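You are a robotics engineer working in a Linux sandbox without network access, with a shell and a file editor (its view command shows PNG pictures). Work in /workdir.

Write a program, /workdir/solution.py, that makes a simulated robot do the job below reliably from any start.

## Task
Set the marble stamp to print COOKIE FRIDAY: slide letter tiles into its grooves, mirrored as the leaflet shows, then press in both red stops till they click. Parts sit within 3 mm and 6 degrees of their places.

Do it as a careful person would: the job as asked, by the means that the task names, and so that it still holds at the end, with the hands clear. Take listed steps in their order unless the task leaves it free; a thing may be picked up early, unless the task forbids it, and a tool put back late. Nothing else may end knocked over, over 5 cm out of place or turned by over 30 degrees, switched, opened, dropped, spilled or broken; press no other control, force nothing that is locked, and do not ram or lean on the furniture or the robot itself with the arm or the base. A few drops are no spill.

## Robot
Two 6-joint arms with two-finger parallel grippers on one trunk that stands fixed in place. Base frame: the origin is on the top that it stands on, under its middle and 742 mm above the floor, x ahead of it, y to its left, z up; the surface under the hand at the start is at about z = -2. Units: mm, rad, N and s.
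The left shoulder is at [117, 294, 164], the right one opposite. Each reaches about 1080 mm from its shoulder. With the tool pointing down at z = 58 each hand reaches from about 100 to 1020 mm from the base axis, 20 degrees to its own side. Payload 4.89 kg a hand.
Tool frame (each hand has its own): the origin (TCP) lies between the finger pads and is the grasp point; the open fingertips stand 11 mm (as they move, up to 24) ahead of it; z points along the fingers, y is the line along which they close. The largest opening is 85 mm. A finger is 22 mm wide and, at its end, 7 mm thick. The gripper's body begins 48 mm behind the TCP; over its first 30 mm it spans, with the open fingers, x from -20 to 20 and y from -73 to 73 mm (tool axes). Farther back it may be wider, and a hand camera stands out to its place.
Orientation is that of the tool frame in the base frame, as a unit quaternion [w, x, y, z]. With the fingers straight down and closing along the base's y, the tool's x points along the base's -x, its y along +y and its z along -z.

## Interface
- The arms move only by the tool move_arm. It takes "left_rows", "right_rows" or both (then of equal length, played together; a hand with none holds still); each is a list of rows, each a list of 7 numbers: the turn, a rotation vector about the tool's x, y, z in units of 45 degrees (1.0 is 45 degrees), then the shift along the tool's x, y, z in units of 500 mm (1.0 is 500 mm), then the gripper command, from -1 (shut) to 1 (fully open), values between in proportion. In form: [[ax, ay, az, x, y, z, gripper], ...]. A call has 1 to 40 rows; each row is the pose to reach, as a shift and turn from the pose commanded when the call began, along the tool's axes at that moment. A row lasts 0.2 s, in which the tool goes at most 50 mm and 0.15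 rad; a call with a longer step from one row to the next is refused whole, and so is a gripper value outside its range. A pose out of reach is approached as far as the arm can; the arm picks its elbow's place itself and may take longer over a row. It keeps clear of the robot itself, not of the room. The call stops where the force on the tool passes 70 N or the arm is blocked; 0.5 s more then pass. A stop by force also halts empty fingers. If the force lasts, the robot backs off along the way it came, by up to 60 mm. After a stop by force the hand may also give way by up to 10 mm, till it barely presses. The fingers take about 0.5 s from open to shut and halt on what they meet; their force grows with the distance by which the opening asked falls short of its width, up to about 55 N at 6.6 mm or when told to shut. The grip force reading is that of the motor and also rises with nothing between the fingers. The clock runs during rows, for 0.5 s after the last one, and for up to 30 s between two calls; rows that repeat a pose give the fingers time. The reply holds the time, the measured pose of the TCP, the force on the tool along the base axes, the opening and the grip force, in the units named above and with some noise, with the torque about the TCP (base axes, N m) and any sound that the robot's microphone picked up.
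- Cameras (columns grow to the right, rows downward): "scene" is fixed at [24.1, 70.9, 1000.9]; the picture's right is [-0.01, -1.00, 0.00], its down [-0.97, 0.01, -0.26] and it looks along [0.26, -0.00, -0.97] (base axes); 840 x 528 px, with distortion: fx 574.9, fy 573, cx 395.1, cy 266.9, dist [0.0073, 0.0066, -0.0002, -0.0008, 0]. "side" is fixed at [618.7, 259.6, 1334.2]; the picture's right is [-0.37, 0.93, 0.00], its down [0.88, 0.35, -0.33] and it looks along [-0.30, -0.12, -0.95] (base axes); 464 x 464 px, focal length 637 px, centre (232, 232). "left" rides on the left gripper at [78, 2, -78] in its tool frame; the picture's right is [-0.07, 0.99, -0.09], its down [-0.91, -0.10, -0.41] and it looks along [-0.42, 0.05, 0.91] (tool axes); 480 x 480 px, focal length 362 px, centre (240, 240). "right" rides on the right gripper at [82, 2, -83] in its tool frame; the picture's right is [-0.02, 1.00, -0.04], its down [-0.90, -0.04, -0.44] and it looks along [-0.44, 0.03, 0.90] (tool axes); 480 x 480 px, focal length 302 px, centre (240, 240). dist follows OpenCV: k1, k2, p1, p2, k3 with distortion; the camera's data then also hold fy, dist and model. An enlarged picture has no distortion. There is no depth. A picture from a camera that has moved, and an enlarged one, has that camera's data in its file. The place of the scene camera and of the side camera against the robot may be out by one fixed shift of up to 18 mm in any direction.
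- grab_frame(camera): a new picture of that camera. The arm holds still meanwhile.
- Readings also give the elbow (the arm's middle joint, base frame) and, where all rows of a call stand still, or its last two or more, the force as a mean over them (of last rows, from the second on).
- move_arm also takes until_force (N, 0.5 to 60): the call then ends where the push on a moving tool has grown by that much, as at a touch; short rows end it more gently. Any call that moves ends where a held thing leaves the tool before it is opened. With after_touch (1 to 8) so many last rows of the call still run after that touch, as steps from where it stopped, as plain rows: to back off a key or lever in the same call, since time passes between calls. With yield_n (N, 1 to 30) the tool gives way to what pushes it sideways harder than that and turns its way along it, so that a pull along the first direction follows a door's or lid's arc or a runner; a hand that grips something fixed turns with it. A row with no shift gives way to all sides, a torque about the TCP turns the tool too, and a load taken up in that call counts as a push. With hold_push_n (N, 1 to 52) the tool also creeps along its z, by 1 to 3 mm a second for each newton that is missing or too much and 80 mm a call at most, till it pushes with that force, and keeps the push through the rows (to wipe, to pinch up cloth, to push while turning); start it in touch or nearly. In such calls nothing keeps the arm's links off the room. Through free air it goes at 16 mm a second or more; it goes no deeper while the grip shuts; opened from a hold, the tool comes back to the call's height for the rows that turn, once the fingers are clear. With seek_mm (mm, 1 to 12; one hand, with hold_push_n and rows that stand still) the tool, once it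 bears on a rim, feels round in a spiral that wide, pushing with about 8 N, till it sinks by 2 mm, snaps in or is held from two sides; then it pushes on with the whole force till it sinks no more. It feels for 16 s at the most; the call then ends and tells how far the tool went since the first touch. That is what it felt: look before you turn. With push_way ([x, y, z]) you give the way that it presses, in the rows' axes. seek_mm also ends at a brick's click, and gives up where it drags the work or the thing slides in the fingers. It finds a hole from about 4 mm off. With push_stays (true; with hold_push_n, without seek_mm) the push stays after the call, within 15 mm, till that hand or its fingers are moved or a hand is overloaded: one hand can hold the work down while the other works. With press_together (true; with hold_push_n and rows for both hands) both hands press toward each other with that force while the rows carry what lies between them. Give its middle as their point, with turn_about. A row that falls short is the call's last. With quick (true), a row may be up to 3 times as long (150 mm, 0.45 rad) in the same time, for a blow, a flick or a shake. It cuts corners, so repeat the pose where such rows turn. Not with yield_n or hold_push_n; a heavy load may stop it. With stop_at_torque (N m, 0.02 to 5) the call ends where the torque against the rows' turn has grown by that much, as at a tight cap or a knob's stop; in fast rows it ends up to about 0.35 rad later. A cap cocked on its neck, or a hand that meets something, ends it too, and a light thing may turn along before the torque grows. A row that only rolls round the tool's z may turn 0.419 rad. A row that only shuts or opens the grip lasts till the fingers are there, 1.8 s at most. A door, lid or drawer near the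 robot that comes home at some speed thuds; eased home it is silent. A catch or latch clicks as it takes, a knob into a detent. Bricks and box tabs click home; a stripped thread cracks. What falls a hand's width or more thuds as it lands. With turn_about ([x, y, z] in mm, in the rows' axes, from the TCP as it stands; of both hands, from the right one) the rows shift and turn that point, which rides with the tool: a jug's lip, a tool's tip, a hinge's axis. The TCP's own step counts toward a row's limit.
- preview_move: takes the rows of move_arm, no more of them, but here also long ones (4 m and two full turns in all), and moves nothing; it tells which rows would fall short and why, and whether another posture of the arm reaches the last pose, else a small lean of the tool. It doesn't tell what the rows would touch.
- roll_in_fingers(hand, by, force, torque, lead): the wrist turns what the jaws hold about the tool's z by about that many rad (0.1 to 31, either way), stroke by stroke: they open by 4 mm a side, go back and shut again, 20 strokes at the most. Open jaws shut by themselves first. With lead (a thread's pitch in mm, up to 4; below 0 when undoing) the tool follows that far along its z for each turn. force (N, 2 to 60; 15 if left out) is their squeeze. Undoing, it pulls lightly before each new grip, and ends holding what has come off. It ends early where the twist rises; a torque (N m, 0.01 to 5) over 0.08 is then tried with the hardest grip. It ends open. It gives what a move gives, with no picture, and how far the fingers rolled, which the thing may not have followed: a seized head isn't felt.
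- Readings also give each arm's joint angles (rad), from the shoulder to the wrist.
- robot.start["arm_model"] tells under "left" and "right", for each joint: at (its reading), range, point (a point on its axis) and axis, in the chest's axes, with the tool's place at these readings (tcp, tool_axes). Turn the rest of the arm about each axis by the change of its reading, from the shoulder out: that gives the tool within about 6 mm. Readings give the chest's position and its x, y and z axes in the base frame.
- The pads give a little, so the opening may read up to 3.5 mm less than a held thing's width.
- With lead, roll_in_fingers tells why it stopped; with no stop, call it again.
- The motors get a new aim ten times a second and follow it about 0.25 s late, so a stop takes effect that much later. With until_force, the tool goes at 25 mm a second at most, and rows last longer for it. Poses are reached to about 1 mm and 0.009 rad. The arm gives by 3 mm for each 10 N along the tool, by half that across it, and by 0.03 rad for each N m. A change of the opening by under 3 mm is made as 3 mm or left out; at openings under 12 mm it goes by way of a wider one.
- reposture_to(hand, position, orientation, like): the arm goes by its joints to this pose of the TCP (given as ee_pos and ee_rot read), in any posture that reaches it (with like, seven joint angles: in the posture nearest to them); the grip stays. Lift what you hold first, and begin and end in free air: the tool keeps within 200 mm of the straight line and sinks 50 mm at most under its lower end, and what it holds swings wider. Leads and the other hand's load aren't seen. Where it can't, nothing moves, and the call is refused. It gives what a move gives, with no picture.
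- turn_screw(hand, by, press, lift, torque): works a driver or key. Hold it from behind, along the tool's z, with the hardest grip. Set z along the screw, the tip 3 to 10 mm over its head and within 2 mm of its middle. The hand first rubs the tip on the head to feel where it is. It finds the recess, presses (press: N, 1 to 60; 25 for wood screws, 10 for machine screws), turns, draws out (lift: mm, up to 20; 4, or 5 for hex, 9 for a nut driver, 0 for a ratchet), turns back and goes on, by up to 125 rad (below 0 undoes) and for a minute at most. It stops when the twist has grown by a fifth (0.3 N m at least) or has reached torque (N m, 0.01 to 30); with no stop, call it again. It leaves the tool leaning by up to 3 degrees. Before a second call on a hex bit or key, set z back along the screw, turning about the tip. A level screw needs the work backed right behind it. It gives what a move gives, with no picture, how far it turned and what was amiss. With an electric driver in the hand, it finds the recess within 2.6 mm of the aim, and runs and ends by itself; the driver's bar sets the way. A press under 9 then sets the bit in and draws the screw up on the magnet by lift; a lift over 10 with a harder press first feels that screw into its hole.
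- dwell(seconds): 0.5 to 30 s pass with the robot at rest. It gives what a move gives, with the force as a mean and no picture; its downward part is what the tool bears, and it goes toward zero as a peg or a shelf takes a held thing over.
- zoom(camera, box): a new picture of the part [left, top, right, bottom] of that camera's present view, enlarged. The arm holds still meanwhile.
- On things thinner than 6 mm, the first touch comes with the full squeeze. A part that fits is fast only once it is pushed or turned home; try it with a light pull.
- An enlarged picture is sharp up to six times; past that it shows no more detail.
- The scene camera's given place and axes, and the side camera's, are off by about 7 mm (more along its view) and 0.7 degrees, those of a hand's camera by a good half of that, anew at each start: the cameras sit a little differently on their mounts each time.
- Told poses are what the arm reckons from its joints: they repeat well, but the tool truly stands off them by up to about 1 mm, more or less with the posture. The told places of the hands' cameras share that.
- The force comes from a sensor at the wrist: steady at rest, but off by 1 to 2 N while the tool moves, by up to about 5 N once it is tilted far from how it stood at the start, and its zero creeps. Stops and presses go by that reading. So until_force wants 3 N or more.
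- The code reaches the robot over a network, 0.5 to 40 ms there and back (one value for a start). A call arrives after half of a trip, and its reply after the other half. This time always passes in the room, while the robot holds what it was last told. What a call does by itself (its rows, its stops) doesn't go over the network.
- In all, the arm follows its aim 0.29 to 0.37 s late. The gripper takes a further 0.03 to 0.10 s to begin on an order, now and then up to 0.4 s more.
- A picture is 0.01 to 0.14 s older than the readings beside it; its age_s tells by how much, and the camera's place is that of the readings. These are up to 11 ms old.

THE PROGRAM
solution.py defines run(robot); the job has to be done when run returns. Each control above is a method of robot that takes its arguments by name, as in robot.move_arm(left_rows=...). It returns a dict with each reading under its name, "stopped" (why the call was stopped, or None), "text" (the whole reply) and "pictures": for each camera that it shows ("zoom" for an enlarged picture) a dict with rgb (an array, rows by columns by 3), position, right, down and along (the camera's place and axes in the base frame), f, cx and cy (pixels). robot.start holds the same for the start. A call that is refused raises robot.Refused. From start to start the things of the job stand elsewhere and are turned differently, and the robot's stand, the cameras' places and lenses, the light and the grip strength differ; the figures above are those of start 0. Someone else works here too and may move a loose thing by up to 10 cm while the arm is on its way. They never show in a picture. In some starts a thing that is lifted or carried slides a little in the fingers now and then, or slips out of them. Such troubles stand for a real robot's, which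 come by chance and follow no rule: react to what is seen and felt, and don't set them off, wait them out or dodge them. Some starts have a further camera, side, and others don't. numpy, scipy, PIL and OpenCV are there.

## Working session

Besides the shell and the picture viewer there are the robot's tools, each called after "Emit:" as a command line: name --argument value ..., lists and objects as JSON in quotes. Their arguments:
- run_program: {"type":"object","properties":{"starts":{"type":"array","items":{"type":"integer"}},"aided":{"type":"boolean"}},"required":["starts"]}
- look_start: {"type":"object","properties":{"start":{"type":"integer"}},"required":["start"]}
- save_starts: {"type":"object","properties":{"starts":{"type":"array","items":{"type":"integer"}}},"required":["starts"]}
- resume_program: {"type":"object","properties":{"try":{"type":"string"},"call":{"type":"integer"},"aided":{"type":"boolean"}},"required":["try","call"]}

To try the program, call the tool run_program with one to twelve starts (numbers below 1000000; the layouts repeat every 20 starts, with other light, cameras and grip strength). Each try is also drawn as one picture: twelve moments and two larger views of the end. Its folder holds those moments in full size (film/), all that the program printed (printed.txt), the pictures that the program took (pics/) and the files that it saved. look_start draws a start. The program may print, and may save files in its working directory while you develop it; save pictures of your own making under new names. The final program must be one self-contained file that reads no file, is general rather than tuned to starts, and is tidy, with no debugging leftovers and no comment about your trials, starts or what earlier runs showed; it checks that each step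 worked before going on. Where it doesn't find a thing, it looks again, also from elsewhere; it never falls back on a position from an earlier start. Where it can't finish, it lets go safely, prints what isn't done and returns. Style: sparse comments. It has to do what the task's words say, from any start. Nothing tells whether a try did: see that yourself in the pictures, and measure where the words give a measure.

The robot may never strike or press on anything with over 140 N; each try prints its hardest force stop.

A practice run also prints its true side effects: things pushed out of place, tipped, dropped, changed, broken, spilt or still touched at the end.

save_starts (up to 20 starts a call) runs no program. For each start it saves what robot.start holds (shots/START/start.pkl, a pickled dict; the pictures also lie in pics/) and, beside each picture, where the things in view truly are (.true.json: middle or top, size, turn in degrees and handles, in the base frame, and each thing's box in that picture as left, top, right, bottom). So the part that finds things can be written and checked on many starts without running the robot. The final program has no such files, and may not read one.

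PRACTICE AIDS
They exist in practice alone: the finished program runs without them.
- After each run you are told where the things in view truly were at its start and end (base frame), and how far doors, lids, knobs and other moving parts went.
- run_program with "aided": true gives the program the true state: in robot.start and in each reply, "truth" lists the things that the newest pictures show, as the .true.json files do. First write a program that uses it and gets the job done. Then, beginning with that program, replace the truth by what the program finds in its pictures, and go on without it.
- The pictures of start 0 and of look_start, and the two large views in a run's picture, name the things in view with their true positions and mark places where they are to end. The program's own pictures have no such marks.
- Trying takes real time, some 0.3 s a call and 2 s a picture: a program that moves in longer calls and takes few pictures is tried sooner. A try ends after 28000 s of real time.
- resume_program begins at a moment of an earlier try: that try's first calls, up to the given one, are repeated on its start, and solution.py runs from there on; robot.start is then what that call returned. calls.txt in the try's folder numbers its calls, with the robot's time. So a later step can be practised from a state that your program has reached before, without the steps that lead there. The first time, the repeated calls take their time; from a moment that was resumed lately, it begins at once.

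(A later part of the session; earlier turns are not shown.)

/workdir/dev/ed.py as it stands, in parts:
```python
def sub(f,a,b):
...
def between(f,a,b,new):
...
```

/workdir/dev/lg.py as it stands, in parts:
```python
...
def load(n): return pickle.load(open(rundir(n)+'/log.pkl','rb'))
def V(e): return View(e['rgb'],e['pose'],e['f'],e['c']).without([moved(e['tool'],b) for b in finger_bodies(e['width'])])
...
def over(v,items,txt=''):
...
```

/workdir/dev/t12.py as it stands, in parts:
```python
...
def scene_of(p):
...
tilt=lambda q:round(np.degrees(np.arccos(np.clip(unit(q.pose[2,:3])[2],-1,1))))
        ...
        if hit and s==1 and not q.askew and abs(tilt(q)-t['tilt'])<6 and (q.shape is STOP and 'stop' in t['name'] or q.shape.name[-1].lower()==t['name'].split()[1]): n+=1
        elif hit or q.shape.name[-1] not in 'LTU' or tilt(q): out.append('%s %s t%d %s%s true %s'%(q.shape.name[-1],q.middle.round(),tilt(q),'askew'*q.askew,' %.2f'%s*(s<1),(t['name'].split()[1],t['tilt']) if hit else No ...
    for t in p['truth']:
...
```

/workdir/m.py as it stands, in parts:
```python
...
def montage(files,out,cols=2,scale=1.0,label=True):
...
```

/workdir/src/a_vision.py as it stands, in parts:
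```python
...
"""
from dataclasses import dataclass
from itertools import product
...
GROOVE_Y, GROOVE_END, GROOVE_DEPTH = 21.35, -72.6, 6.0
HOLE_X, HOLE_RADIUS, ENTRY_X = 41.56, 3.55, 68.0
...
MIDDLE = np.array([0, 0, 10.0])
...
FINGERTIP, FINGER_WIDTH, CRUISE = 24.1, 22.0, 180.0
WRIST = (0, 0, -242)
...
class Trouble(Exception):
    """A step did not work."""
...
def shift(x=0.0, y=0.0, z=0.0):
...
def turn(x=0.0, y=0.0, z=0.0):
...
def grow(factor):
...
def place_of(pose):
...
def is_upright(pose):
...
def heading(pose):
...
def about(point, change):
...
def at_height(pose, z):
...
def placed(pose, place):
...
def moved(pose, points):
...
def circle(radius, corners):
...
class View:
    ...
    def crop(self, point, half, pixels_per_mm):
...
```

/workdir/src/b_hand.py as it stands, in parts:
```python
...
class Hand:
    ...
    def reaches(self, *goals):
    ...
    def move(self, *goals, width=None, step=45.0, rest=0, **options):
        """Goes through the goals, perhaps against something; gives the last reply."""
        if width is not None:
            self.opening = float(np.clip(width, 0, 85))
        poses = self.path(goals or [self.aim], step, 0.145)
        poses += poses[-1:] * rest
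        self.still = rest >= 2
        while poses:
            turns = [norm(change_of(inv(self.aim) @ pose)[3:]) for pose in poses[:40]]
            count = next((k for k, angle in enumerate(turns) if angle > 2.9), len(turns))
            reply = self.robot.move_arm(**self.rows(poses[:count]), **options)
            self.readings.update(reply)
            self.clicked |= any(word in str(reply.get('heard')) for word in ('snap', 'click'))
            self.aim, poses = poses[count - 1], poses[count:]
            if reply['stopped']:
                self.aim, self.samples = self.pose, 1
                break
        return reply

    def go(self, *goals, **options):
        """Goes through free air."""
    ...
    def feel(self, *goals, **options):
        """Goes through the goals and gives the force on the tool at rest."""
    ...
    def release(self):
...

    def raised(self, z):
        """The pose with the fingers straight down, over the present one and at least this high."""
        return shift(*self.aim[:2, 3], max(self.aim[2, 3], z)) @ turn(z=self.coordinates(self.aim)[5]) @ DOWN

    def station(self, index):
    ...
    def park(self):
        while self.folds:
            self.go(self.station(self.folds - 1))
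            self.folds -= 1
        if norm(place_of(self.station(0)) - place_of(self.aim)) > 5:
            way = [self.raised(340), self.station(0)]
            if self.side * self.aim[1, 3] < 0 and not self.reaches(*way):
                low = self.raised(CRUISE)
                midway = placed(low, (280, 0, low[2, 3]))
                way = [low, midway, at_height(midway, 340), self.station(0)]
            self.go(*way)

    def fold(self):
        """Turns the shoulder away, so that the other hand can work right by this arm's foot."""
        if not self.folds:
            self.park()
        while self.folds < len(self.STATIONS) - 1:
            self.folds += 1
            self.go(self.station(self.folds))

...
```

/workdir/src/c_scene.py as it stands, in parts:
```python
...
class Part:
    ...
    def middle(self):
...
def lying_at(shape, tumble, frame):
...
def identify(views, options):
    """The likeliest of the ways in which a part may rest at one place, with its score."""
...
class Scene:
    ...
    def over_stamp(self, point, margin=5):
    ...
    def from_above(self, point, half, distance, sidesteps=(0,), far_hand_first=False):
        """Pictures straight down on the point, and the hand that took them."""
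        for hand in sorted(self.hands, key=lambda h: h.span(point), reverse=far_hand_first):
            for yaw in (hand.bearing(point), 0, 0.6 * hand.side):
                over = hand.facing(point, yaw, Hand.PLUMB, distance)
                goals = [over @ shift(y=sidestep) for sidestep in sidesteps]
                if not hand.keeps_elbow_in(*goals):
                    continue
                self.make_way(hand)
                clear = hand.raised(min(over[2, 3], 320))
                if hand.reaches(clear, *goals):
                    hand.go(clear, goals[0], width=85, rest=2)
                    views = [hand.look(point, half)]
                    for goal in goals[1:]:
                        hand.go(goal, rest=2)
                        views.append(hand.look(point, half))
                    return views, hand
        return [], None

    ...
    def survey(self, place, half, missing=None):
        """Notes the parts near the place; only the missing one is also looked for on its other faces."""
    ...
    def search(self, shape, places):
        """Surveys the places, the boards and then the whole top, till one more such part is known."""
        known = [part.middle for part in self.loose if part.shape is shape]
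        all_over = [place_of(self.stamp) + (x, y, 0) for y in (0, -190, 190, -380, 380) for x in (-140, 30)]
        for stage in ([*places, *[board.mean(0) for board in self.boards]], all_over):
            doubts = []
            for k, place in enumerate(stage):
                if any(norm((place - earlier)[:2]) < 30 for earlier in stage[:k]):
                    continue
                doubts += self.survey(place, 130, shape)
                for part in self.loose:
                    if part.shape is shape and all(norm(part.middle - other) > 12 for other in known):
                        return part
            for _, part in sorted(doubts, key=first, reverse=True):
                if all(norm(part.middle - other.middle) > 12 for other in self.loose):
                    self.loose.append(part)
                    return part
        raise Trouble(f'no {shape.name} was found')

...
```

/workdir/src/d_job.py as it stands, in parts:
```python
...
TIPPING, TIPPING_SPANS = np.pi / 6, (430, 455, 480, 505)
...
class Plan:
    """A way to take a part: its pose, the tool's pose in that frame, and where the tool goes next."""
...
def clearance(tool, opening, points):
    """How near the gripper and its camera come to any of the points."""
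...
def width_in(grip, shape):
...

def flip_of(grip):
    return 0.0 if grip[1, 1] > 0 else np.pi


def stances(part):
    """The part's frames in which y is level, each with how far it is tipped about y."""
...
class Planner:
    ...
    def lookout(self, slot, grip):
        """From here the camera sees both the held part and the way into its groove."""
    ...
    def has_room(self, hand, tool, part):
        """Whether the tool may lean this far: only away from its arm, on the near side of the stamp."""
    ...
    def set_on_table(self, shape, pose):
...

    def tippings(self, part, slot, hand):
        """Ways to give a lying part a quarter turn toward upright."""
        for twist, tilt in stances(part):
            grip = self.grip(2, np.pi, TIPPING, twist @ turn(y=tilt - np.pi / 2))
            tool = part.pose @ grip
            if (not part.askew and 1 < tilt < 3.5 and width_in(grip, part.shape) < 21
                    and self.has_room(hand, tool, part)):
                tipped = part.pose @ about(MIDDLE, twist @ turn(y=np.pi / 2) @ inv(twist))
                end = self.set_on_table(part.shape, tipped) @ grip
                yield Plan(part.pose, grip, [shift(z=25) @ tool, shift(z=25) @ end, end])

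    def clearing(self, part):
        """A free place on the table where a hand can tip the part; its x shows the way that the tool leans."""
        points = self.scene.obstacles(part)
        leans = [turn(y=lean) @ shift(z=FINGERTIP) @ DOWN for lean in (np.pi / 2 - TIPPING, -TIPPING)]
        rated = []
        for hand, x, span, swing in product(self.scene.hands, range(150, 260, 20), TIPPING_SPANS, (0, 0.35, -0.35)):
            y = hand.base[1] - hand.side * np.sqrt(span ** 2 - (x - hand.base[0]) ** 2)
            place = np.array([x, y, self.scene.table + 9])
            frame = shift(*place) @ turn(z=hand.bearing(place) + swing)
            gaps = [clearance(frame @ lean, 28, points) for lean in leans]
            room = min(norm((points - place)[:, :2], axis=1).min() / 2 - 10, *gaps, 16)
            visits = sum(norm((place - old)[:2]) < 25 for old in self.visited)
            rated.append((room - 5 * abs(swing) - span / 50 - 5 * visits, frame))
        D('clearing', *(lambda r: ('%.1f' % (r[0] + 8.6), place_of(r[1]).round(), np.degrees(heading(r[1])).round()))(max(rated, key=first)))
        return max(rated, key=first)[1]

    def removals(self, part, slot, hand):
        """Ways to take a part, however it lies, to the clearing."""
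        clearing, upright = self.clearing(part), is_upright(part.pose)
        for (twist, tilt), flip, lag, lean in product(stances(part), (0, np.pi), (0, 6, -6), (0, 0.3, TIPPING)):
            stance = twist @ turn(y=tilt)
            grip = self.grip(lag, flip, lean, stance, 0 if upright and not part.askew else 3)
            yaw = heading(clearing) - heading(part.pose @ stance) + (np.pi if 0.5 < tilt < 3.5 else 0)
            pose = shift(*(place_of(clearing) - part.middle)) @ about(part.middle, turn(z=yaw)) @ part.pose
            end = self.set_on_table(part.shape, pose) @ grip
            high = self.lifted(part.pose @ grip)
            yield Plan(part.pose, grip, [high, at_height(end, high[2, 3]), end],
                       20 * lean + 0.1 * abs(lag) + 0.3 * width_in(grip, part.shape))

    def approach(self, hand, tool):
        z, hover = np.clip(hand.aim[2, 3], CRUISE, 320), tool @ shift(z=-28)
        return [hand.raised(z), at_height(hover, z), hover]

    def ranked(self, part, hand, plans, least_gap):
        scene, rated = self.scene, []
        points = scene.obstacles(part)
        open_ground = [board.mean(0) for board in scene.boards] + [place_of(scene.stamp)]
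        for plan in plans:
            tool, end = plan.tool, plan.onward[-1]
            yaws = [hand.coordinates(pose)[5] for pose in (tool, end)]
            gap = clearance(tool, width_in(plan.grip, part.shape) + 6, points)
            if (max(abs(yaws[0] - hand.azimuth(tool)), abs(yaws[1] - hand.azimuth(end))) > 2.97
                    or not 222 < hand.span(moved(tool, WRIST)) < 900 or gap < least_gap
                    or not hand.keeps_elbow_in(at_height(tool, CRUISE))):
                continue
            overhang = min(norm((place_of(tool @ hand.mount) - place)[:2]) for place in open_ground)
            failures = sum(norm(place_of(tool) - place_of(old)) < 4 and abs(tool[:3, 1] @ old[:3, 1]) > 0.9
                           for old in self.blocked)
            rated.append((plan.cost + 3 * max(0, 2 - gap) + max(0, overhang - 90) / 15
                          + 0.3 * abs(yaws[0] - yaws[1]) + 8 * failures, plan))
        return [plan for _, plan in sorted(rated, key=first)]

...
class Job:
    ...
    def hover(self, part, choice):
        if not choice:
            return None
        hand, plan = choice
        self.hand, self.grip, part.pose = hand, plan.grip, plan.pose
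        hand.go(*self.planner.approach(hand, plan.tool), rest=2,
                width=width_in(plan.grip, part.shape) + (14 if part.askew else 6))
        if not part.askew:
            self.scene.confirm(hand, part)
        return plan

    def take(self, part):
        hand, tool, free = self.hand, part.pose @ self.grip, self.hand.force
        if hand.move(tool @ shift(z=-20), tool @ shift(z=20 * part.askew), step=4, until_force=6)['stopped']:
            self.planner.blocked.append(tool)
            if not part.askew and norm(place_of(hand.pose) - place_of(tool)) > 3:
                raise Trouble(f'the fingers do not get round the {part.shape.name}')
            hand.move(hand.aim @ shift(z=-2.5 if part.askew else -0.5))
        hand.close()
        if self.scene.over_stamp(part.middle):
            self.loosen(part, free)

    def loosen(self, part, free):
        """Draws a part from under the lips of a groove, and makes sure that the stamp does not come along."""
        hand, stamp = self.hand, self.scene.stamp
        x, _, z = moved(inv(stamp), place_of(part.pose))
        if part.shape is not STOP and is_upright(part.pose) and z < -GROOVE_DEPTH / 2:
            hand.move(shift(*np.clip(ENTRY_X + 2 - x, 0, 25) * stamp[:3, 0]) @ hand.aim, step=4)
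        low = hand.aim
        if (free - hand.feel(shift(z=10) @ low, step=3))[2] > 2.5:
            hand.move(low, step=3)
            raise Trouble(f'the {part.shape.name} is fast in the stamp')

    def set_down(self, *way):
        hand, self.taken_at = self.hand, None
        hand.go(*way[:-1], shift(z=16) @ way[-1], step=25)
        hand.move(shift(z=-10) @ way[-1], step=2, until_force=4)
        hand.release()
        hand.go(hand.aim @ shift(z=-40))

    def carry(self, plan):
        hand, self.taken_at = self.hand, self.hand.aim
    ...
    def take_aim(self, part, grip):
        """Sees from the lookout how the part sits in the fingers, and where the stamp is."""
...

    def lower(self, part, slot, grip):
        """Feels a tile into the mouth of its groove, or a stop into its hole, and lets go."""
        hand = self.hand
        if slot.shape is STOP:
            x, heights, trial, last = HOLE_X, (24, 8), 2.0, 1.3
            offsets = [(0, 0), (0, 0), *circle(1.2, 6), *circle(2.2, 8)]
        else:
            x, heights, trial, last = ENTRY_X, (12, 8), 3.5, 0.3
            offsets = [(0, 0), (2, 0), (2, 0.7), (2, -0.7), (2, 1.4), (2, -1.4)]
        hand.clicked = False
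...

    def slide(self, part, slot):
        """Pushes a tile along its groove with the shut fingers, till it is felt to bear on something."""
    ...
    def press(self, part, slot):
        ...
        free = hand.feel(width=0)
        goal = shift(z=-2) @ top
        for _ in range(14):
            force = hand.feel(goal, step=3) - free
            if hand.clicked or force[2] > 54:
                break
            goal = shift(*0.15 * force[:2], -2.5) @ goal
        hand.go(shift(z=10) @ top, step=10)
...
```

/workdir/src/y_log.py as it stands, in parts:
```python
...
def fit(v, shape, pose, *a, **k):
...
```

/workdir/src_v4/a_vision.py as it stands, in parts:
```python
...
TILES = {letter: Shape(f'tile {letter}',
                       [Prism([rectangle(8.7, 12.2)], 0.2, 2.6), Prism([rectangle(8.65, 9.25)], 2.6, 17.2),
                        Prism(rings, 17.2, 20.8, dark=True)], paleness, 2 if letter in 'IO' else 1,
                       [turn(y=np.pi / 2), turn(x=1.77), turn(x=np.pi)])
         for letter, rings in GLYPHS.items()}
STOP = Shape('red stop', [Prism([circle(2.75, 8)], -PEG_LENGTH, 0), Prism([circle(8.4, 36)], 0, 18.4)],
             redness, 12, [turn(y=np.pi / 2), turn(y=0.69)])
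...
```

```bash
cd /workdir && sed -i "s/' %.2f'%s\*(s<1)/' %.2f'%s*int(s<1)/; s/'askew'\*q.askew/'askew'*int(q.askew)/" dev/t12.py && cat > dev/t13.py <<'E'
from t12 import *
fn=glob.glob('v/pairs/%s*'%sys.argv[1])[0]
p=pickle.load(open(fn,'rb')); sc=scene_of(p); views=[V(e) for e in p['views']]
t=p['odd'][0]; c=np.array(t['centre']); print(t['name'],c,t['tilt'],sc.table)
miss=STOP if 'stop' in t['name'] else TILES[t['name'].split()[1].upper()]
frame=shift(*c)@grow(sc.scale); ims=[]
for tum in [turn(),*miss.tumbles]:
    s,q=identify(views,lying_at(miss,tum,frame)); print('%.2f'%s,q.middle.round(1),tilt(q))
    for v in views:
        cv=v.crop(c,22,6); sup=fit(cv,q.shape,q.pose,(2,2,2,0,0,0,0),(1.2,1,.6),1.5)[1]
        ims.append(over(cv,[(q.shape,q.pose)],'%.2f %.2f'%(s,sup)))
montage(ims,'v/a.png',6,.8)
E
OMP_NUM_THREADS=1 python3 dev/t13.py 016-14_0397
```

```text
Traceback (most recent call last):
  File "/workdir/dev/t13.py", line 4, in <module>
    t=p['odd'][0]; c=np.array(t['centre']); print(t['name'],c,t['tilt'],sc.table)
      ~~~~~~~~^^^
IndexError: list index out of range
```

View /workdir/v/a.png

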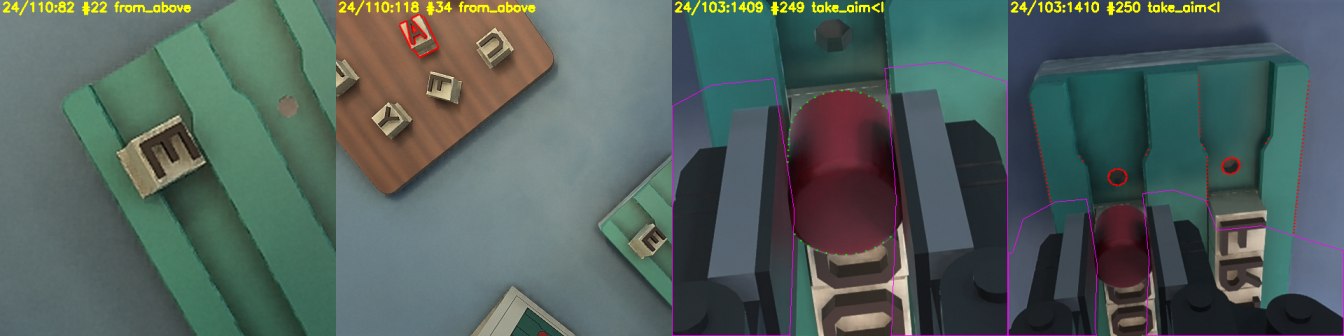

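```bash
cd /workdir && time OMP_NUM_THREADS=1 python3 dev/t12.py 016 024 2>&1 | cut -c1-220 | tail -40
```

```text
016-14_0397 p [ 139. -114.    1.] t0  true ('stop', 90)
024-103_0657 K [213.  77.  28.] t74 askew 0.68 true None
024-103_1516 K [ 104. -201.   24.] t153 askew 0.67 true None
024-108_0337 K [ 154. -459.    6.] t93 askew 0.70 true None
024-108_0342 K [ 462. -306.   10.] t61 askew 0.67 true None
024-108_0368 K [367. 100.  28.] t51 askew 0.67 true None
024-109_0340 K [ 168. -249.   -3.] t75 askew 0.68 true None
024-109_0347 K [ 417. -141.    5.] t151 askew 0.67 true None
024-109_0353 MISS r t0 | MISS stop t0
024-110_0082 E [382. -48.  47.] t22 askew true ('e', 21)
024-110_0106 E [383. -47.  47.] t24 askew true ('e', 21) | E [394. 130.  12.] t49 askew 0.72 true None | E [346. 101.  29.] t76 askew 0.73 true None
258 right
real	4m23.400s
user	4m40.513s
sys	0m4.951s
```

```bash
cd /workdir && cat dev/stops.py && OMP_NUM_THREADS=1 python3 dev/stops.py 021 024 2>&1 | cut -c1-200 | tail -32
```

```text
import re,glob,sys,numpy as np
for f in sorted(sum((glob.glob('runs/%s*/trace.txt'%a) for a in sys.argv[1:]),[])):
    t=open(f).read().split('\n'); 
    try: i0=next(i for i,l in enumerate(t) if 'fill red stop' in l)
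    except StopIteration: continue
    out=f[6:-10].replace('_start','/')+' '; prev=None; seq=[]; pr=[]
    def P(l):
        return np.array(re.search(r' e \[([^]]*)\]',l)[1].split(),float),np.array(eval(re.search(r' F (\[[^]]*\])',l)[1])),np.array(re.search(r'\d \[([^]]*)\]',l)[1].split(),float)
    for l in t[i0:]+['take_aim']:
        if 'take_aim' in l or 'release<' in l:
            if seq:
                a,b=seq[:2]; out+='(%+.1f %+.1f F%.1f'%(b[0][0],b[0][1],b[1][2]-a[1][2])
                out+=' %.1f) '%(seq[2][1][2]-a[1][2]) if 'release<' in l else ' X) '
            seq=[]
        if ' mv ' in l and ' lower<' in l: seq.append(P(l))
        if ' mv ' in l and ' press<' in l: pr.append(P(l))
        elif pr:
            top=pr[0][2][2]-9; s=pr[2:-2] or pr[2:]
            out+='h %.1f@%.0f>%.1f@%.0f | '%(s[0][2][2]-s[0][0][2]-top,s[0][1][2],s[-1][2][2]-s[-1][0][2]-top,s[-1][1][2]); pr=[]
    print(out)
21/100 (-0.2 +0.3 F1.3 0.0) h 0.7@7>-0.8@33 | (-0.2 -0.3 F-0.1 0.1) h 0.7@7>-0.6@24 | 
21/101 (-0.5 -0.1 F-0.5 -0.8) h -0.6@4>-0.6@4 | (-0.6 +0.0 F0.5 0.6) h -0.2@5>-0.2@5 | 
21/102 (-0.3 +0.0 F0.1 1.6) h 0.6@5>-0.6@9 | (-0.6 -0.5 F-0.3 0.2) h 0.6@7>-0.3@11 | 
21/103 (+0.1 -0.3 F0.5 0.1) h -0.2@5>-1.4@14 | (-0.2 -0.2 F1.6 1.4) h 0.7@6>-0.4@24 | 
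21/106 (-0.3 +0.1 F-0.3 -0.6) h 0.4@6>-0.5@11 | (-0.2 -0.3 F0.5 0.6) h -0.4@4>-0.4@4 | 
21/109 (+0.2 -0.1 F2.1 2.0) h 0.9@7>-0.4@18 | (-0.3 -0.3 F-0.1 0.2) h 1.0@8>-0.1@25 | 
21/110 (+0.1 -0.0 F-0.7 -0.5) h 0.3@8>-0.7@22 | (-0.2 -0.2 F0.4 0.2) h 0.5@7>-0.8@24 | 
21/115 (+0.4 -0.3 F2.8 2.7) h 0.3@8>-1.2@34 | (-0.1 +0.0 F0.0 0.2) h 0.7@8>-1.0@48 | 
21/119 (-0.3 -0.5 F0.2 0.2) h -0.1@5>-1.7@51 | (-0.3 -0.3 F2.8 0.3) h 0.6@6>-0.6@39 | 
24/103 (+0.1 -0.7 F4.3 X) (+0.3 +0.2 F2.2 5.3) h 4.0@15>3.9@32 | (-0.7 +0.1 F-0.8 -0.4) h -0.3@5>-1.4@14 | (+0.1 -0.1 F3.2 X) (+0.3 +0.1 F1.8 -0.3) h 0.7@7>-0.7@30 | 
```

```bash
cd /workdir && cat > dev/e1.py <<'E'
from ed import sub, between
# hands
sub('a_vision.py','from dataclasses import dataclass','from contextlib import suppress\nfrom dataclasses import dataclass')
sub('b_hand.py','''            self.aim, self.samples = self.pose, 1
            raise Trouble(f'the {self.name} hand did not get''','''            if norm(self.force) < 10:
                self.aim, self.samples = self.pose, 1
            raise Trouble(f'the {self.name} hand did not get''')
sub('b_hand.py','''    def raised(self, z):''','''    def draw_back(self):
        with suppress(Trouble):
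            self.go(self.aim @ shift(z=-28))
        with suppress(Trouble):
            self.go(shift(z=25) @ self.aim)

    def raised(self, z):''')
between('b_hand.py','''            way = [self.raised(340), self.station(0)]''','''    def fold(self):''','''            low = self.raised(CRUISE)
            midway = placed(low, (280, 0, low[2, 3]))
            ways = [[self.raised(340)], [low, midway, at_height(midway, 340)], [at_height(self.aim, 340)]]
            self.go(*next((way for way in ways if self.reaches(*way, self.station(0))), ways[0]), self.station(0))

''')
sub('c_scene.py','if hand.reaches(clear, *goals):','if hand.reaches(clear, *goals, goals[-1] @ turn(y=-Hand.PLUMB)):')
between('c_scene.py','''        all_over = [place_of(self.stamp)''','''        raise Trouble(f'no {shape.name} was found')''','''        places = [*places, *[board.mean(0) for board in self.boards]]
        places += [place_of(self.stamp) + (x, y, 0) for y in (0, -190, 190, -380, 380) for x in (-140, 30)]
        doubts = []
        for k, place in enumerate(places):
            if all(norm((place - earlier)[:2]) > 30 for earlier in places[:k]):
                doubts += [(score - k / 100, part) for score, part in self.survey(place, 130, shape)]
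            for part in self.loose:
                if part.shape is shape and all(norm(part.middle - other) > 12 for other in known):
                    return part
        for _, part in sorted(doubts, key=first, reverse=True):
            if all(norm(part.middle - other.middle) > 12 for other in self.loose):
                self.loose.append(part)
                return part
''')
# planner
between('d_job.py','''    def tippings(self, part, slot, hand):''','''    def clearing(self, part):''','''    def tipping_grips(self, part):
        for twist, tilt in stances(part):
            grip = self.grip(2, np.pi, TIPPING, twist @ turn(y=tilt - np.pi / 2))
            if 0.5 < tilt < 3.5 and width_in(grip, part.shape) < 21:
                yield twist, tilt, grip

    def tippings(self, part, slot, hand):
        """Ways to give a lying part a quarter turn toward upright."""
        for twist, tilt, grip in self.tipping_grips(part):
            tool = part.pose @ grip
            if not part.askew and tilt > 1 and self.has_room(hand, tool, part):
                tipped = part.pose @ about(MIDDLE, twist @ turn(y=np.pi / 2) @ inv(twist))
                end = self.set_on_table(part.shape, tipped) @ grip
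                yield Plan(part.pose, grip, [shift(z=25) @ tool, shift(z=25) @ end, end])

''')
sub('d_job.py','''            gaps = [clearance(frame @ lean, 28, points) for lean in leans]
''','''            if moved(frame @ leans[0], WRIST)[0] < 140:
                continue
            gaps = [clearance(frame @ lean, 28, points) for lean in leans]
''')
between('d_job.py','''        for (twist, tilt), flip, lag, lean in product(stances(part)''','''            pose = shift(*(place_of(clearing)''','''        yaws = [heading(clearing) + np.pi - heading(part.pose @ twist @ turn(y=tilt))
                for twist, tilt, _ in self.tipping_grips(part)] or [0, np.pi / 2, -np.pi / 2]
        holds = product((0, 6, -6), (0, np.pi), (0, 0.3, TIPPING))
        for (twist, tilt), yaw, (lag, flip, lean) in product(stances(part), yaws, holds):
            grip = self.grip(lag, flip, lean, twist @ turn(y=tilt), 0 if upright and not part.askew else 3)
''')
sub('d_job.py','''        return [hand.raised(z), at_height(hover, z), hover]''','''        return [hand.raised(z), at_height(hover, z), at_height(hover, CRUISE), hover]''')
sub('d_job.py','''            failures = sum(norm(place_of(tool) - place_of(old)) < 4 and abs(tool[:3, 1] @ old[:3, 1]) > 0.9
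                           for old in self.blocked)
''','''            failures = sum(likeness(tool, old) for old in self.blocked)
''')
sub('d_job.py','''def flip_of(grip):''','''def likeness(tool, other):
    distance, alignment = norm(place_of(tool) - place_of(other)), tool[:3, 1] @ other[:3, 1]
    return (distance < 4 and abs(alignment) > 0.9) + 0.5 * (distance < 15 and alignment > 0.9)


def flip_of(grip):''')
# job
sub('d_job.py','''        hand.go(*self.planner.approach(hand, plan.tool), rest=2,
                width=width_in(plan.grip, part.shape) + (14 if part.askew else 6))
''','''        *way, hover = self.planner.approach(hand, plan.tool)
        hand.go(*way, width=width_in(plan.grip, part.shape) + (14 if part.askew else 6))
        if hand.move(hover, step=10, rest=2, until_force=8)['stopped']:
            self.planner.blocked.append(plan.tool)
            raise Trouble(f'something is in the way of the {hand.name} hand')
''')
sub('d_job.py','''        if self.scene.over_stamp(part.middle):
            self.loosen(part, free)
''','''        if part.askew or self.scene.over_stamp(part.middle):
            self.loosen(part, free)
''')
sub('d_job.py','''and makes sure that the stamp does not come along."""''','''and makes sure that nothing heavy comes along."""''')
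sub('d_job.py','''        if part.shape is not STOP and is_upright(part.pose) and z < -GROOVE_DEPTH / 2:''','''        if part.shape is not STOP and is_upright(part.pose) and abs(z + GROOVE_DEPTH) < 3:''')
sub('d_job.py','''is fast in the stamp')''','''is caught')''')
sub('d_job.py','''        hand.release()
        hand.go(hand.aim @ shift(z=-40))

    def carry''','''        hand.release()
        hand.draw_back()

    def carry''')
sub('d_job.py','''            hand.release()
        hand.go(hand.aim @ shift(z=-40))
''','''            hand.release()
        hand.draw_back()
''')
between('d_job.py','''    def lower(self, part, slot, grip):''','''    def slide(self, part, slot):''','''    def sinks(self, pose, heights):
        """Lowers the held part through the heights over the pose; tells whether it bore on nothing."""
        hand = self.hand
        high, low, *trials = [pose @ shift(z=z) @ self.grip for z in heights]
        free = hand.feel(high, low, step=8)
        trim = shift(*(place_of(low) - place_of(hand.pose))[:2])
        for trial in trials:
            if (hand.feel(trim @ trial, step=2.5) - free)[2] > 3.2 and not hand.clicked:
                hand.go(high, step=8)
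                return False
        return True

    def lower(self, part, slot, grip):
        """Feels a tile into the mouth of its groove, or a stop into its hole, and lets go."""
        hand = self.hand
        if slot.shape is STOP:
            x, heights = HOLE_X - 0.25, (24, 8, 2.0, 1.3)
            offsets = [(0, 0), (0, 0), *circle(1.2, 6), *circle(2.2, 8)]
        else:
            x, heights = ENTRY_X, (12, 8, 3.5)
            offsets = [(0, 0), (2, 0), (2, 0.7), (2, -0.7), (2, 1.4), (2, -1.4)]
        hand.clicked = False
        for offset in offsets:
            self.take_aim(part, grip)
            pose = self.scene.stamp @ shift(x, slot.pose[1, 3], -GROOVE_DEPTH) @ shift(*offset)
            if self.sinks(pose, heights):
                break
            hand.go(self.planner.lookout(slot, self.grip), step=8, rest=2)
        else:
            raise Trouble(f'the {part.shape.name} does not go in')
        if not hand.holding:
            raise Trouble(f'the {part.shape.name} has slipped')
        if slot.shape is not STOP:
            hand.move(shift(z=(0.3 - heights[-1]) * self.scene.scale) @ hand.aim)
        part.pose, self.taken_at = pose, None
        hand.release()

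''')
sub('d_job.py','''        goal = shift(z=-2) @ top
        for _ in range(14):
            force = hand.feel(goal, step=3) - free
            if hand.clicked or force[2] > 54:
                break
''','''        goal = shift(z=0.5) @ top
        for _ in range(15):
            force = hand.feel(goal, step=3) - free
            on_rim = force[2] > 5 and hand.pose[2, 3] > top[2, 3] + 2.8
            if hand.clicked or on_rim or force[2] > 54:
                break
''')
E
python3 dev/e1.py && ./build.sh "DROP=[0,3,6,9,12,13]" && grep -n "lower<" runs/021_start100/trace.txt | sed -E 's/ M \[[^]]*\]//; s/ +/ /g' | cut -c1-130 | tail -12
```

```text
467:[370] mv l lower<advance t 522.9 [315.5 -6.3 68.2] e [ 0.46 -0.36 0.09] [-0. 3. -3.] F [0.4, 0.2, -0.2] w 17.5 
468:[371] mv l lower<advance t 524.5 [315.5 -6.3 63.9] e [ 0.15 -0.43 -0.12] [ 1. 1. -3.] F [0.4, -0.1, 0.2] w 17.5 
469:[372] mv l lower<advance t 525.3 [315.5 -6.3 60.8] e [ 0.17 -0.24 -0.08] [ 1. 1. -3.] F [-0.1, 0.0, 0.2] w 17.5 
499:[395] mv l lower<advance t 559.7 [315.6 -5.9 68.4] e [-0.04 -0.34 -0.23] [-4. -3. 4.] F [0.5, 0.2, 0.5] w 17.5 
500:[396] mv l lower<advance t 561.3 [315.6 -5.9 64.1] e [-0.43 -0.21 -0.14] [-4. -3. 4.] F [0.2, 0.1, 0.5] w 17.5 
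501:[397] mv l lower<advance t 562.1 [315.6 -5.9 61. ] e [-0.32 -0.02 0.09] [-4. -3. 4.] F [0.5, 0.2, 0.2] w 17.5 
531:[419] mv r lower<advance t 598.4 [357.9 14.3 68. ] e [ 0.06 0.07 -0.01] [ 3. 3. -0.] F [0.3, 0.0, 1.0] w 16.1 
532:[420] mv r lower<advance t 600.2 [357.9 14.3 62.2] e [-0.22 0.3 -0.96] [ 5. 2. -0.] F [0.2, 1.6, 2.3] w 16.1 
533:[421] mv r lower<advance t 601.0 [357.9 14.3 61.6] e [ 0.05 -0.03 -1.03] [ 5. 2. -0.] F [0.7, 1.4, 1.0] w 16.1 
562:[444] mv l lower<advance t 635.0 [317.1 16.5 68.3] e [-0.33 -0.24 -0.67] [-6. 3. 4.] F [0.5, 0.4, 0.2] w 16.1 
563:[445] mv l lower<advance t 636.8 [317.1 16.5 62.6] e [-0.24 -0.35 -0.22] [-6. 3. 4.] F [0.3, 0.3, 0.1] w 16.1 
564:[446] mv l lower<advance t 637.5 [317.1 16.5 61.9] e [-0.23 -0.25 0.31] [-6. 3. 4.] F [0.3, 0.2, 0.3] w 16.1 
```

```bash
cd /workdir && cat > dev/t14.py <<'E'
import re,glob,numpy as np
R=[]
for f in glob.glob('runs/02[0-4]*/trace.txt'):
    seq=[]
    for l in open(f):
        if ' mv ' in l and ' lower<' in l: seq.append(np.array(re.search(r' e \[([^]]*)\]',l)[1].split(),float))
        else:
            if len(seq)==3 and 'release' in l: R.append(seq)
            seq=[]
R=np.array(R); print(R.shape)
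for k in range(3):
    a,b,c=R[:,:,k].T; print(k,'mean',a.mean().round(2),b.mean().round(2),'sd',a.std().round(2),b.std().round(2),c.std().round(2),'diff',(b-a).std().round(2),(c-b).std().round(2),'slope',np.polyfit(a,b,1)[0].round(2))
E
python3 dev/t14.py
```

```text
(238, 3, 3)
0 mean -0.02 -0.04 sd 0.31 0.3 0.3 diff 0.18 0.18 slope 0.8
1 mean 0.0 -0.01 sd 0.34 0.31 0.32 diff 0.19 0.16 slope 0.77
2 mean 0.03 -0.02 sd 0.37 0.4 0.5 diff 0.42 0.55 slope 0.44
```

Emit:
run_program --starts '[124,125,127,131]' --aided true

```text
start 124: the program ran to its end; ended at 1728 s after 1183 calls; force stops 0; side effects: none; picture: runs/025_start124/film.png
truly, at the start (base frame, mm): letter e tile middle [258.0, -280.0, 21.0], turned -64.0 degrees; letter i tile middle [258.0, 346.0, 21.0], turned 128.0 degrees; letter k tile middle [156.0, -262.0, 21.0], turned -121.0 degrees; letter o tile middle [216.0, -222.0, 21.0], turned 48.0 degrees; letter o tile middle [239.0, 250.0, 21.0], turned -94.0 degrees; letter c tile middle [209.0, -282.0, 21.0], turned -73.0 degrees; letter y tile middle [308.0, -183.0, 21.0], turned -91.0 degrees; letter a tile middle [249.0, -143.0, 21.0], turned 73.0 degrees; letter d tile middle [188.0, 247.0, 21.0], turned -69.0 degrees; letter i tile middle [235.0, 307.0, 21.0], turned 160.0 degrees; letter r tile middle [283.0, 301.0, 21.0], turned 64.0 degrees; letter f tile middle [313.0, 330.0, 21.0], turned -165.0 degrees; red stop middle [192.0, 288.0, 18.0], turned 76.0 degrees; red stop middle [181.0, -208.0, 18.0], turned -132.0 degrees; cookie stamp leaflet middle [490.0, 13.0, 126.0], turned -95.0 degrees; letter l tile middle [286.0, -232.0, 21.0], turned -103.0 degrees
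truly, at the end (base frame, mm): letter e tile middle [307.0, 108.0, 38.0], turned -99.0 degrees; letter i tile middle [258.0, 64.0, 38.0], turned 81.0 degrees; letter k tile middle [301.0, 75.0, 38.0], turned -99.0 degrees; letter o tile middle [296.0, 42.0, 38.0], turned 81.0 degrees; letter o tile middle [298.0, 59.0, 38.0], turned -99.0 degrees; letter c tile middle [293.0, 26.0, 38.0], turned -99.0 degrees; letter y tile middle [266.0, 113.0, 38.0], turned -99.0 degrees; letter a tile middle [263.0, 96.0, 38.0], turned -99.0 degrees; letter d tile middle [260.0, 80.0, 38.0], turned -99.0 degrees; letter i tile middle [304.0, 91.0, 38.0], turned 81.0 degrees; letter r tile middle [255.0, 47.0, 38.0], turned -99.0 degrees; letter f tile middle [252.0, 31.0, 38.0], turned -99.0 degrees; red stop middle [59.0, 45.0, 6.0], turned 66.0 degrees; red stop middle [291.0, 8.0, 35.0], turned -7.0 degrees
[64]E:s*s [122]I:s [152]K:s [192]O:s*s [247]O:s [275]C:s [310]Y:s*s [372]A:s [401]D:s [433]I:s*s [495]R:s [527]F:s [552]p:s*rs(take_aim)rs(press)sss(close)s(take_aim)rrs(press)rrrs FAILED 13 [991]  the red stop is out of reach
[991]p:s*(advance)(advance)(advance)(advance)(advance)(advance)(advance)(advance) Stopped: the red stop is out of reach
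Not done: red stop
wide fits [45, 104, 144, 156, 158]
[606] TROUBLE take_aim<lower the stamp has moved
[663] TROUBLE press<advance the stop did not click
[691] TROUBLE close<take the right hand closed on nothing
[799] TROUBLE take_aim<lower the stamp has moved
[867] TROUBLE press<advance the stop did not click
[1039] TROUBLE advance<fill the red stop is out of reach

start 125: the program ran to its end; ended at 1479 s after 924 calls; force stops 0; side effects: none; picture: runs/025_start125/film.png
truly, at the start (base frame, mm): letter e tile middle [368.0, -255.0, 14.0], turned -47.0 degrees; letter i tile middle [200.0, 189.0, 14.0], turned 53.0 degrees; letter k tile middle [431.0, -305.0, 14.0], turned -160.0 degrees; letter o tile middle [312.0, 156.0, 14.0], turned -123.0 degrees; letter o tile middle [307.0, -378.0, 14.0], turned 99.0 degrees; letter c tile middle [252.0, 241.0, 14.0], turned -150.0 degrees; letter y tile middle [326.0, 283.0, 14.0], turned 50.0 degrees; letter a tile middle [252.0, 278.0, 14.0], turned 95.0 degrees; letter d tile middle [431.0, -245.0, 14.0], turned -84.0 degrees; letter i tile middle [347.0, -364.0, 14.0], turned -47.0 degrees; letter r tile middle [376.0, -311.0, 14.0], turned 69.0 degrees; letter f tile middle [259.0, 167.0, 14.0], turned 27.0 degrees; red stop middle [306.0, -314.0, 11.0], turned -113.0 degrees; red stop middle [200.0, 236.0, 11.0], turned 34.0 degrees; salt drum middle [575.0, -497.0, 83.0], turned 99.0 degrees; cookie stamp leaflet middle [564.0, 36.0, 117.0], turned -86.0 degrees
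truly, at the end (base frame, mm): letter e tile middle [348.0, 79.0, 31.0], turned -97.0 degrees; letter i tile middle [346.0, 63.0, 31.0], turned 83.0 degrees; letter k tile middle [344.0, 47.0, 31.0], turned -97.0 degrees; letter o tile middle [342.0, 30.0, 31.0], turned -97.0 degrees; letter o tile middle [340.0, 14.0, 31.0], turned 83.0 degrees; letter c tile middle [338.0, -3.0, 31.0], turned -97.0 degrees; letter y tile middle [307.0, 84.0, 31.0], turned -97.0 degrees; letter a tile middle [305.0, 68.0, 31.0], turned -97.0 degrees; letter d tile middle [303.0, 51.0, 31.0], turned -97.0 degrees; letter i tile middle [301.0, 35.0, 31.0], turned 83.0 degrees; letter r tile middle [300.0, 18.0, 31.0], turned -97.0 degrees; letter f tile middle [298.0, 2.0, 31.0], turned -97.0 degrees; red stop middle [295.0, -16.0, 28.0], turned 87.0 degrees; red stop middle [336.0, -21.0, 28.0], turned -172.0 degrees
[64]E:s*p [112]I:s [148]K:s [176]O:s*s [227]O:s [253]C:s [279]Y:s*rts [365]A:s [394]D:s [424]I:s*rts [513]R:s [540]F:s [567]p:s*srs(press)r(take)rs [757]p:ss*srsrstt(confirm)rs Done: all tiles are set and both stops have clicked.
wide fits [30, 66, 160]
[643] TROUBLE press<advance the stop did not click
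[663] TROUBLE take<advance the fingers do not get round the red stop
[852] TROUBLE confirm<hover the red stop is not where it was

start 127: the program ran to its end; ended at 1132 s after 702 calls; force stops 0; side effects: none; picture: runs/025_start127/film.png
truly, at the start (base frame, mm): letter e tile middle [352.0, -259.0, 24.0], turned -19.0 degrees; letter i tile middle [343.0, -357.0, 24.0], turned -83.0 degrees; letter k tile middle [264.0, -374.0, 24.0], turned 121.0 degrees; letter o tile middle [399.0, 208.0, 24.0], turned -38.0 degrees; letter o tile middle [293.0, 181.0, 24.0], turned -114.0 degrees; letter c tile middle [386.0, -362.0, 24.0], turned -145.0 degrees; letter y tile middle [415.0, -255.0, 24.0], turned -136.0 degrees; letter a tile middle [355.0, 254.0, 24.0], turned 20.0 degrees; letter d tile middle [436.0, 246.0, 24.0], turned -107.0 degrees; letter i tile middle [362.0, 137.0, 24.0], turned 146.0 degrees; letter r tile middle [341.0, -300.0, 24.0], turned 37.0 degrees; letter f tile middle [351.0, 197.0, 24.0], turned -174.0 degrees; red stop middle [306.0, 224.0, 20.0], turned -168.0 degrees; red stop middle [278.0, -305.0, 20.0], turned -53.0 degrees; bud vase middle [626.0, 473.0, 71.0], turned -142.0 degrees; cookie stamp leaflet middle [618.0, -9.0, 123.0], turned -97.0 degrees
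truly, at the end (base frame, mm): letter e tile middle [449.0, -1.0, 41.0], turned -127.0 degrees; letter i tile middle [382.0, -17.0, 41.0], turned -127.0 degrees; letter k tile middle [427.0, -29.0, 41.0], turned -127.0 degrees; letter o tile middle [407.0, -57.0, 41.0], turned -127.0 degrees; letter o tile middle [417.0, -43.0, 41.0], turned -127.0 degrees; letter c tile middle [396.0, -71.0, 41.0], turned -127.0 degrees; letter y tile middle [414.0, 25.0, 41.0], turned -127.0 degrees; letter a tile middle [404.0, 11.0, 41.0], turned -127.0 degrees; letter d tile middle [393.0, -3.0, 41.0], turned -127.0 degrees; letter i tile middle [438.0, -15.0, 41.0], turned 53.0 degrees; letter r tile middle [372.0, -31.0, 41.0], turned -127.0 degrees; letter f tile middle [362.0, -45.0, 41.0], turned -127.0 degrees; red stop middle [384.0, -86.0, 38.0], turned -174.0 degrees; red stop middle [350.0, -60.0, 38.0], turned -144.0 degrees
[64]E:s(confirm)s*s [131]I:s [160]K:s [187]O:s*rs [257]O:s [284]C:s [311]Y:s*rts [395]A:s [423]D:s [451]I:s*s [501]R:s [528]F:s [557]p:s*rs [626]p:s*rs Done: all tiles are set and both stops have clicked.
[70] TROUBLE confirm<hover the tile E is not where it was

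start 131: the program ran to its end; ended at 1628 s after 1027 calls; force stops 0; side effects: none; picture: runs/025_start131/film.png
truly, at the start (base frame, mm): letter e tile middle [215.0, 365.0, 15.0], turned 3.0 degrees; letter i tile middle [227.0, -184.0, 15.0], turned -115.0 degrees; letter k tile middle [139.0, -268.0, 15.0], turned -145.0 degrees; letter o tile middle [213.0, -235.0, 15.0], turned 72.0 degrees; letter o tile middle [169.0, 238.0, 15.0], turned -93.0 degrees; letter c tile middle [177.0, -286.0, 15.0], turned 98.0 degrees; letter y tile middle [283.0, -173.0, 15.0], turned 22.0 degrees; letter a tile middle [221.0, 289.0, 15.0], turned 124.0 degrees; letter d tile middle [301.0, 329.0, 15.0], turned 59.0 degrees; letter i tile middle [232.0, -289.0, 15.0], turned -122.0 degrees; letter r tile middle [214.0, 234.0, 15.0], turned -89.0 degrees; letter f tile middle [271.0, 303.0, 15.0], turned -52.0 degrees; red stop middle [181.0, 286.0, 12.0], turned 23.0 degrees; red stop middle [152.0, -215.0, 12.0], turned 157.0 degrees; cookie stamp leaflet middle [434.0, -1.0, 117.0], turned -92.0 degrees; letter t tile middle [292.0, 237.0, 15.0], turned -87.0 degrees
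truly, at the end (base frame, mm): letter e tile middle [285.0, 166.0, 32.0], turned -93.0 degrees; letter i tile middle [284.0, 149.0, 32.0], turned -93.0 degrees; letter k tile middle [283.0, 133.0, 32.0], turned -93.0 degrees; letter o tile middle [281.0, 100.0, 32.0], turned 88.0 degrees; letter o tile middle [282.0, 116.0, 32.0], turned 87.0 degrees; letter c tile middle [281.0, 83.0, 32.0], turned -92.0 degrees; letter y tile middle [243.0, 168.0, 32.0], turned -92.0 degrees; letter a tile middle [243.0, 152.0, 32.0], turned -92.0 degrees; letter d tile middle [243.0, 135.0, 32.0], turned -92.0 degrees; letter i tile middle [242.0, 118.0, 32.0], turned -92.0 degrees; letter r tile middle [241.0, 102.0, 32.0], turned -92.0 degrees; letter f tile middle [240.0, 85.0, 32.0], turned -92.0 degrees; red stop middle [280.0, 65.0, 29.0], turned -77.0 degrees; red stop middle [239.0, 67.0, 29.0], turned 11.0 degrees
[64]E:s*rts [161]I:s [189]K:s [232]O:s*rts [347]O:s [376]C:s [417]Y:s*rtt(take)t(close)(draw_back)tt(take)rtts [641]A:s [671]D:s [707]I:s*s [757]R:s [788]F:s [816]p:s*ss(hover)rss [930]p:s*rs Done: all tiles are set and both stops have clicked.
[480] TROUBLE take<advance the fingers do not get round the tile Y
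[504] TROUBLE close<take the left hand closed on nothing
[506] TROUBLE draw_back<let_go the left hand did not get there (None)
[534] TROUBLE take<advance the fingers do not get round the tile Y
[870] TROUBLE hover<advance the right hand did not get there (None)
```

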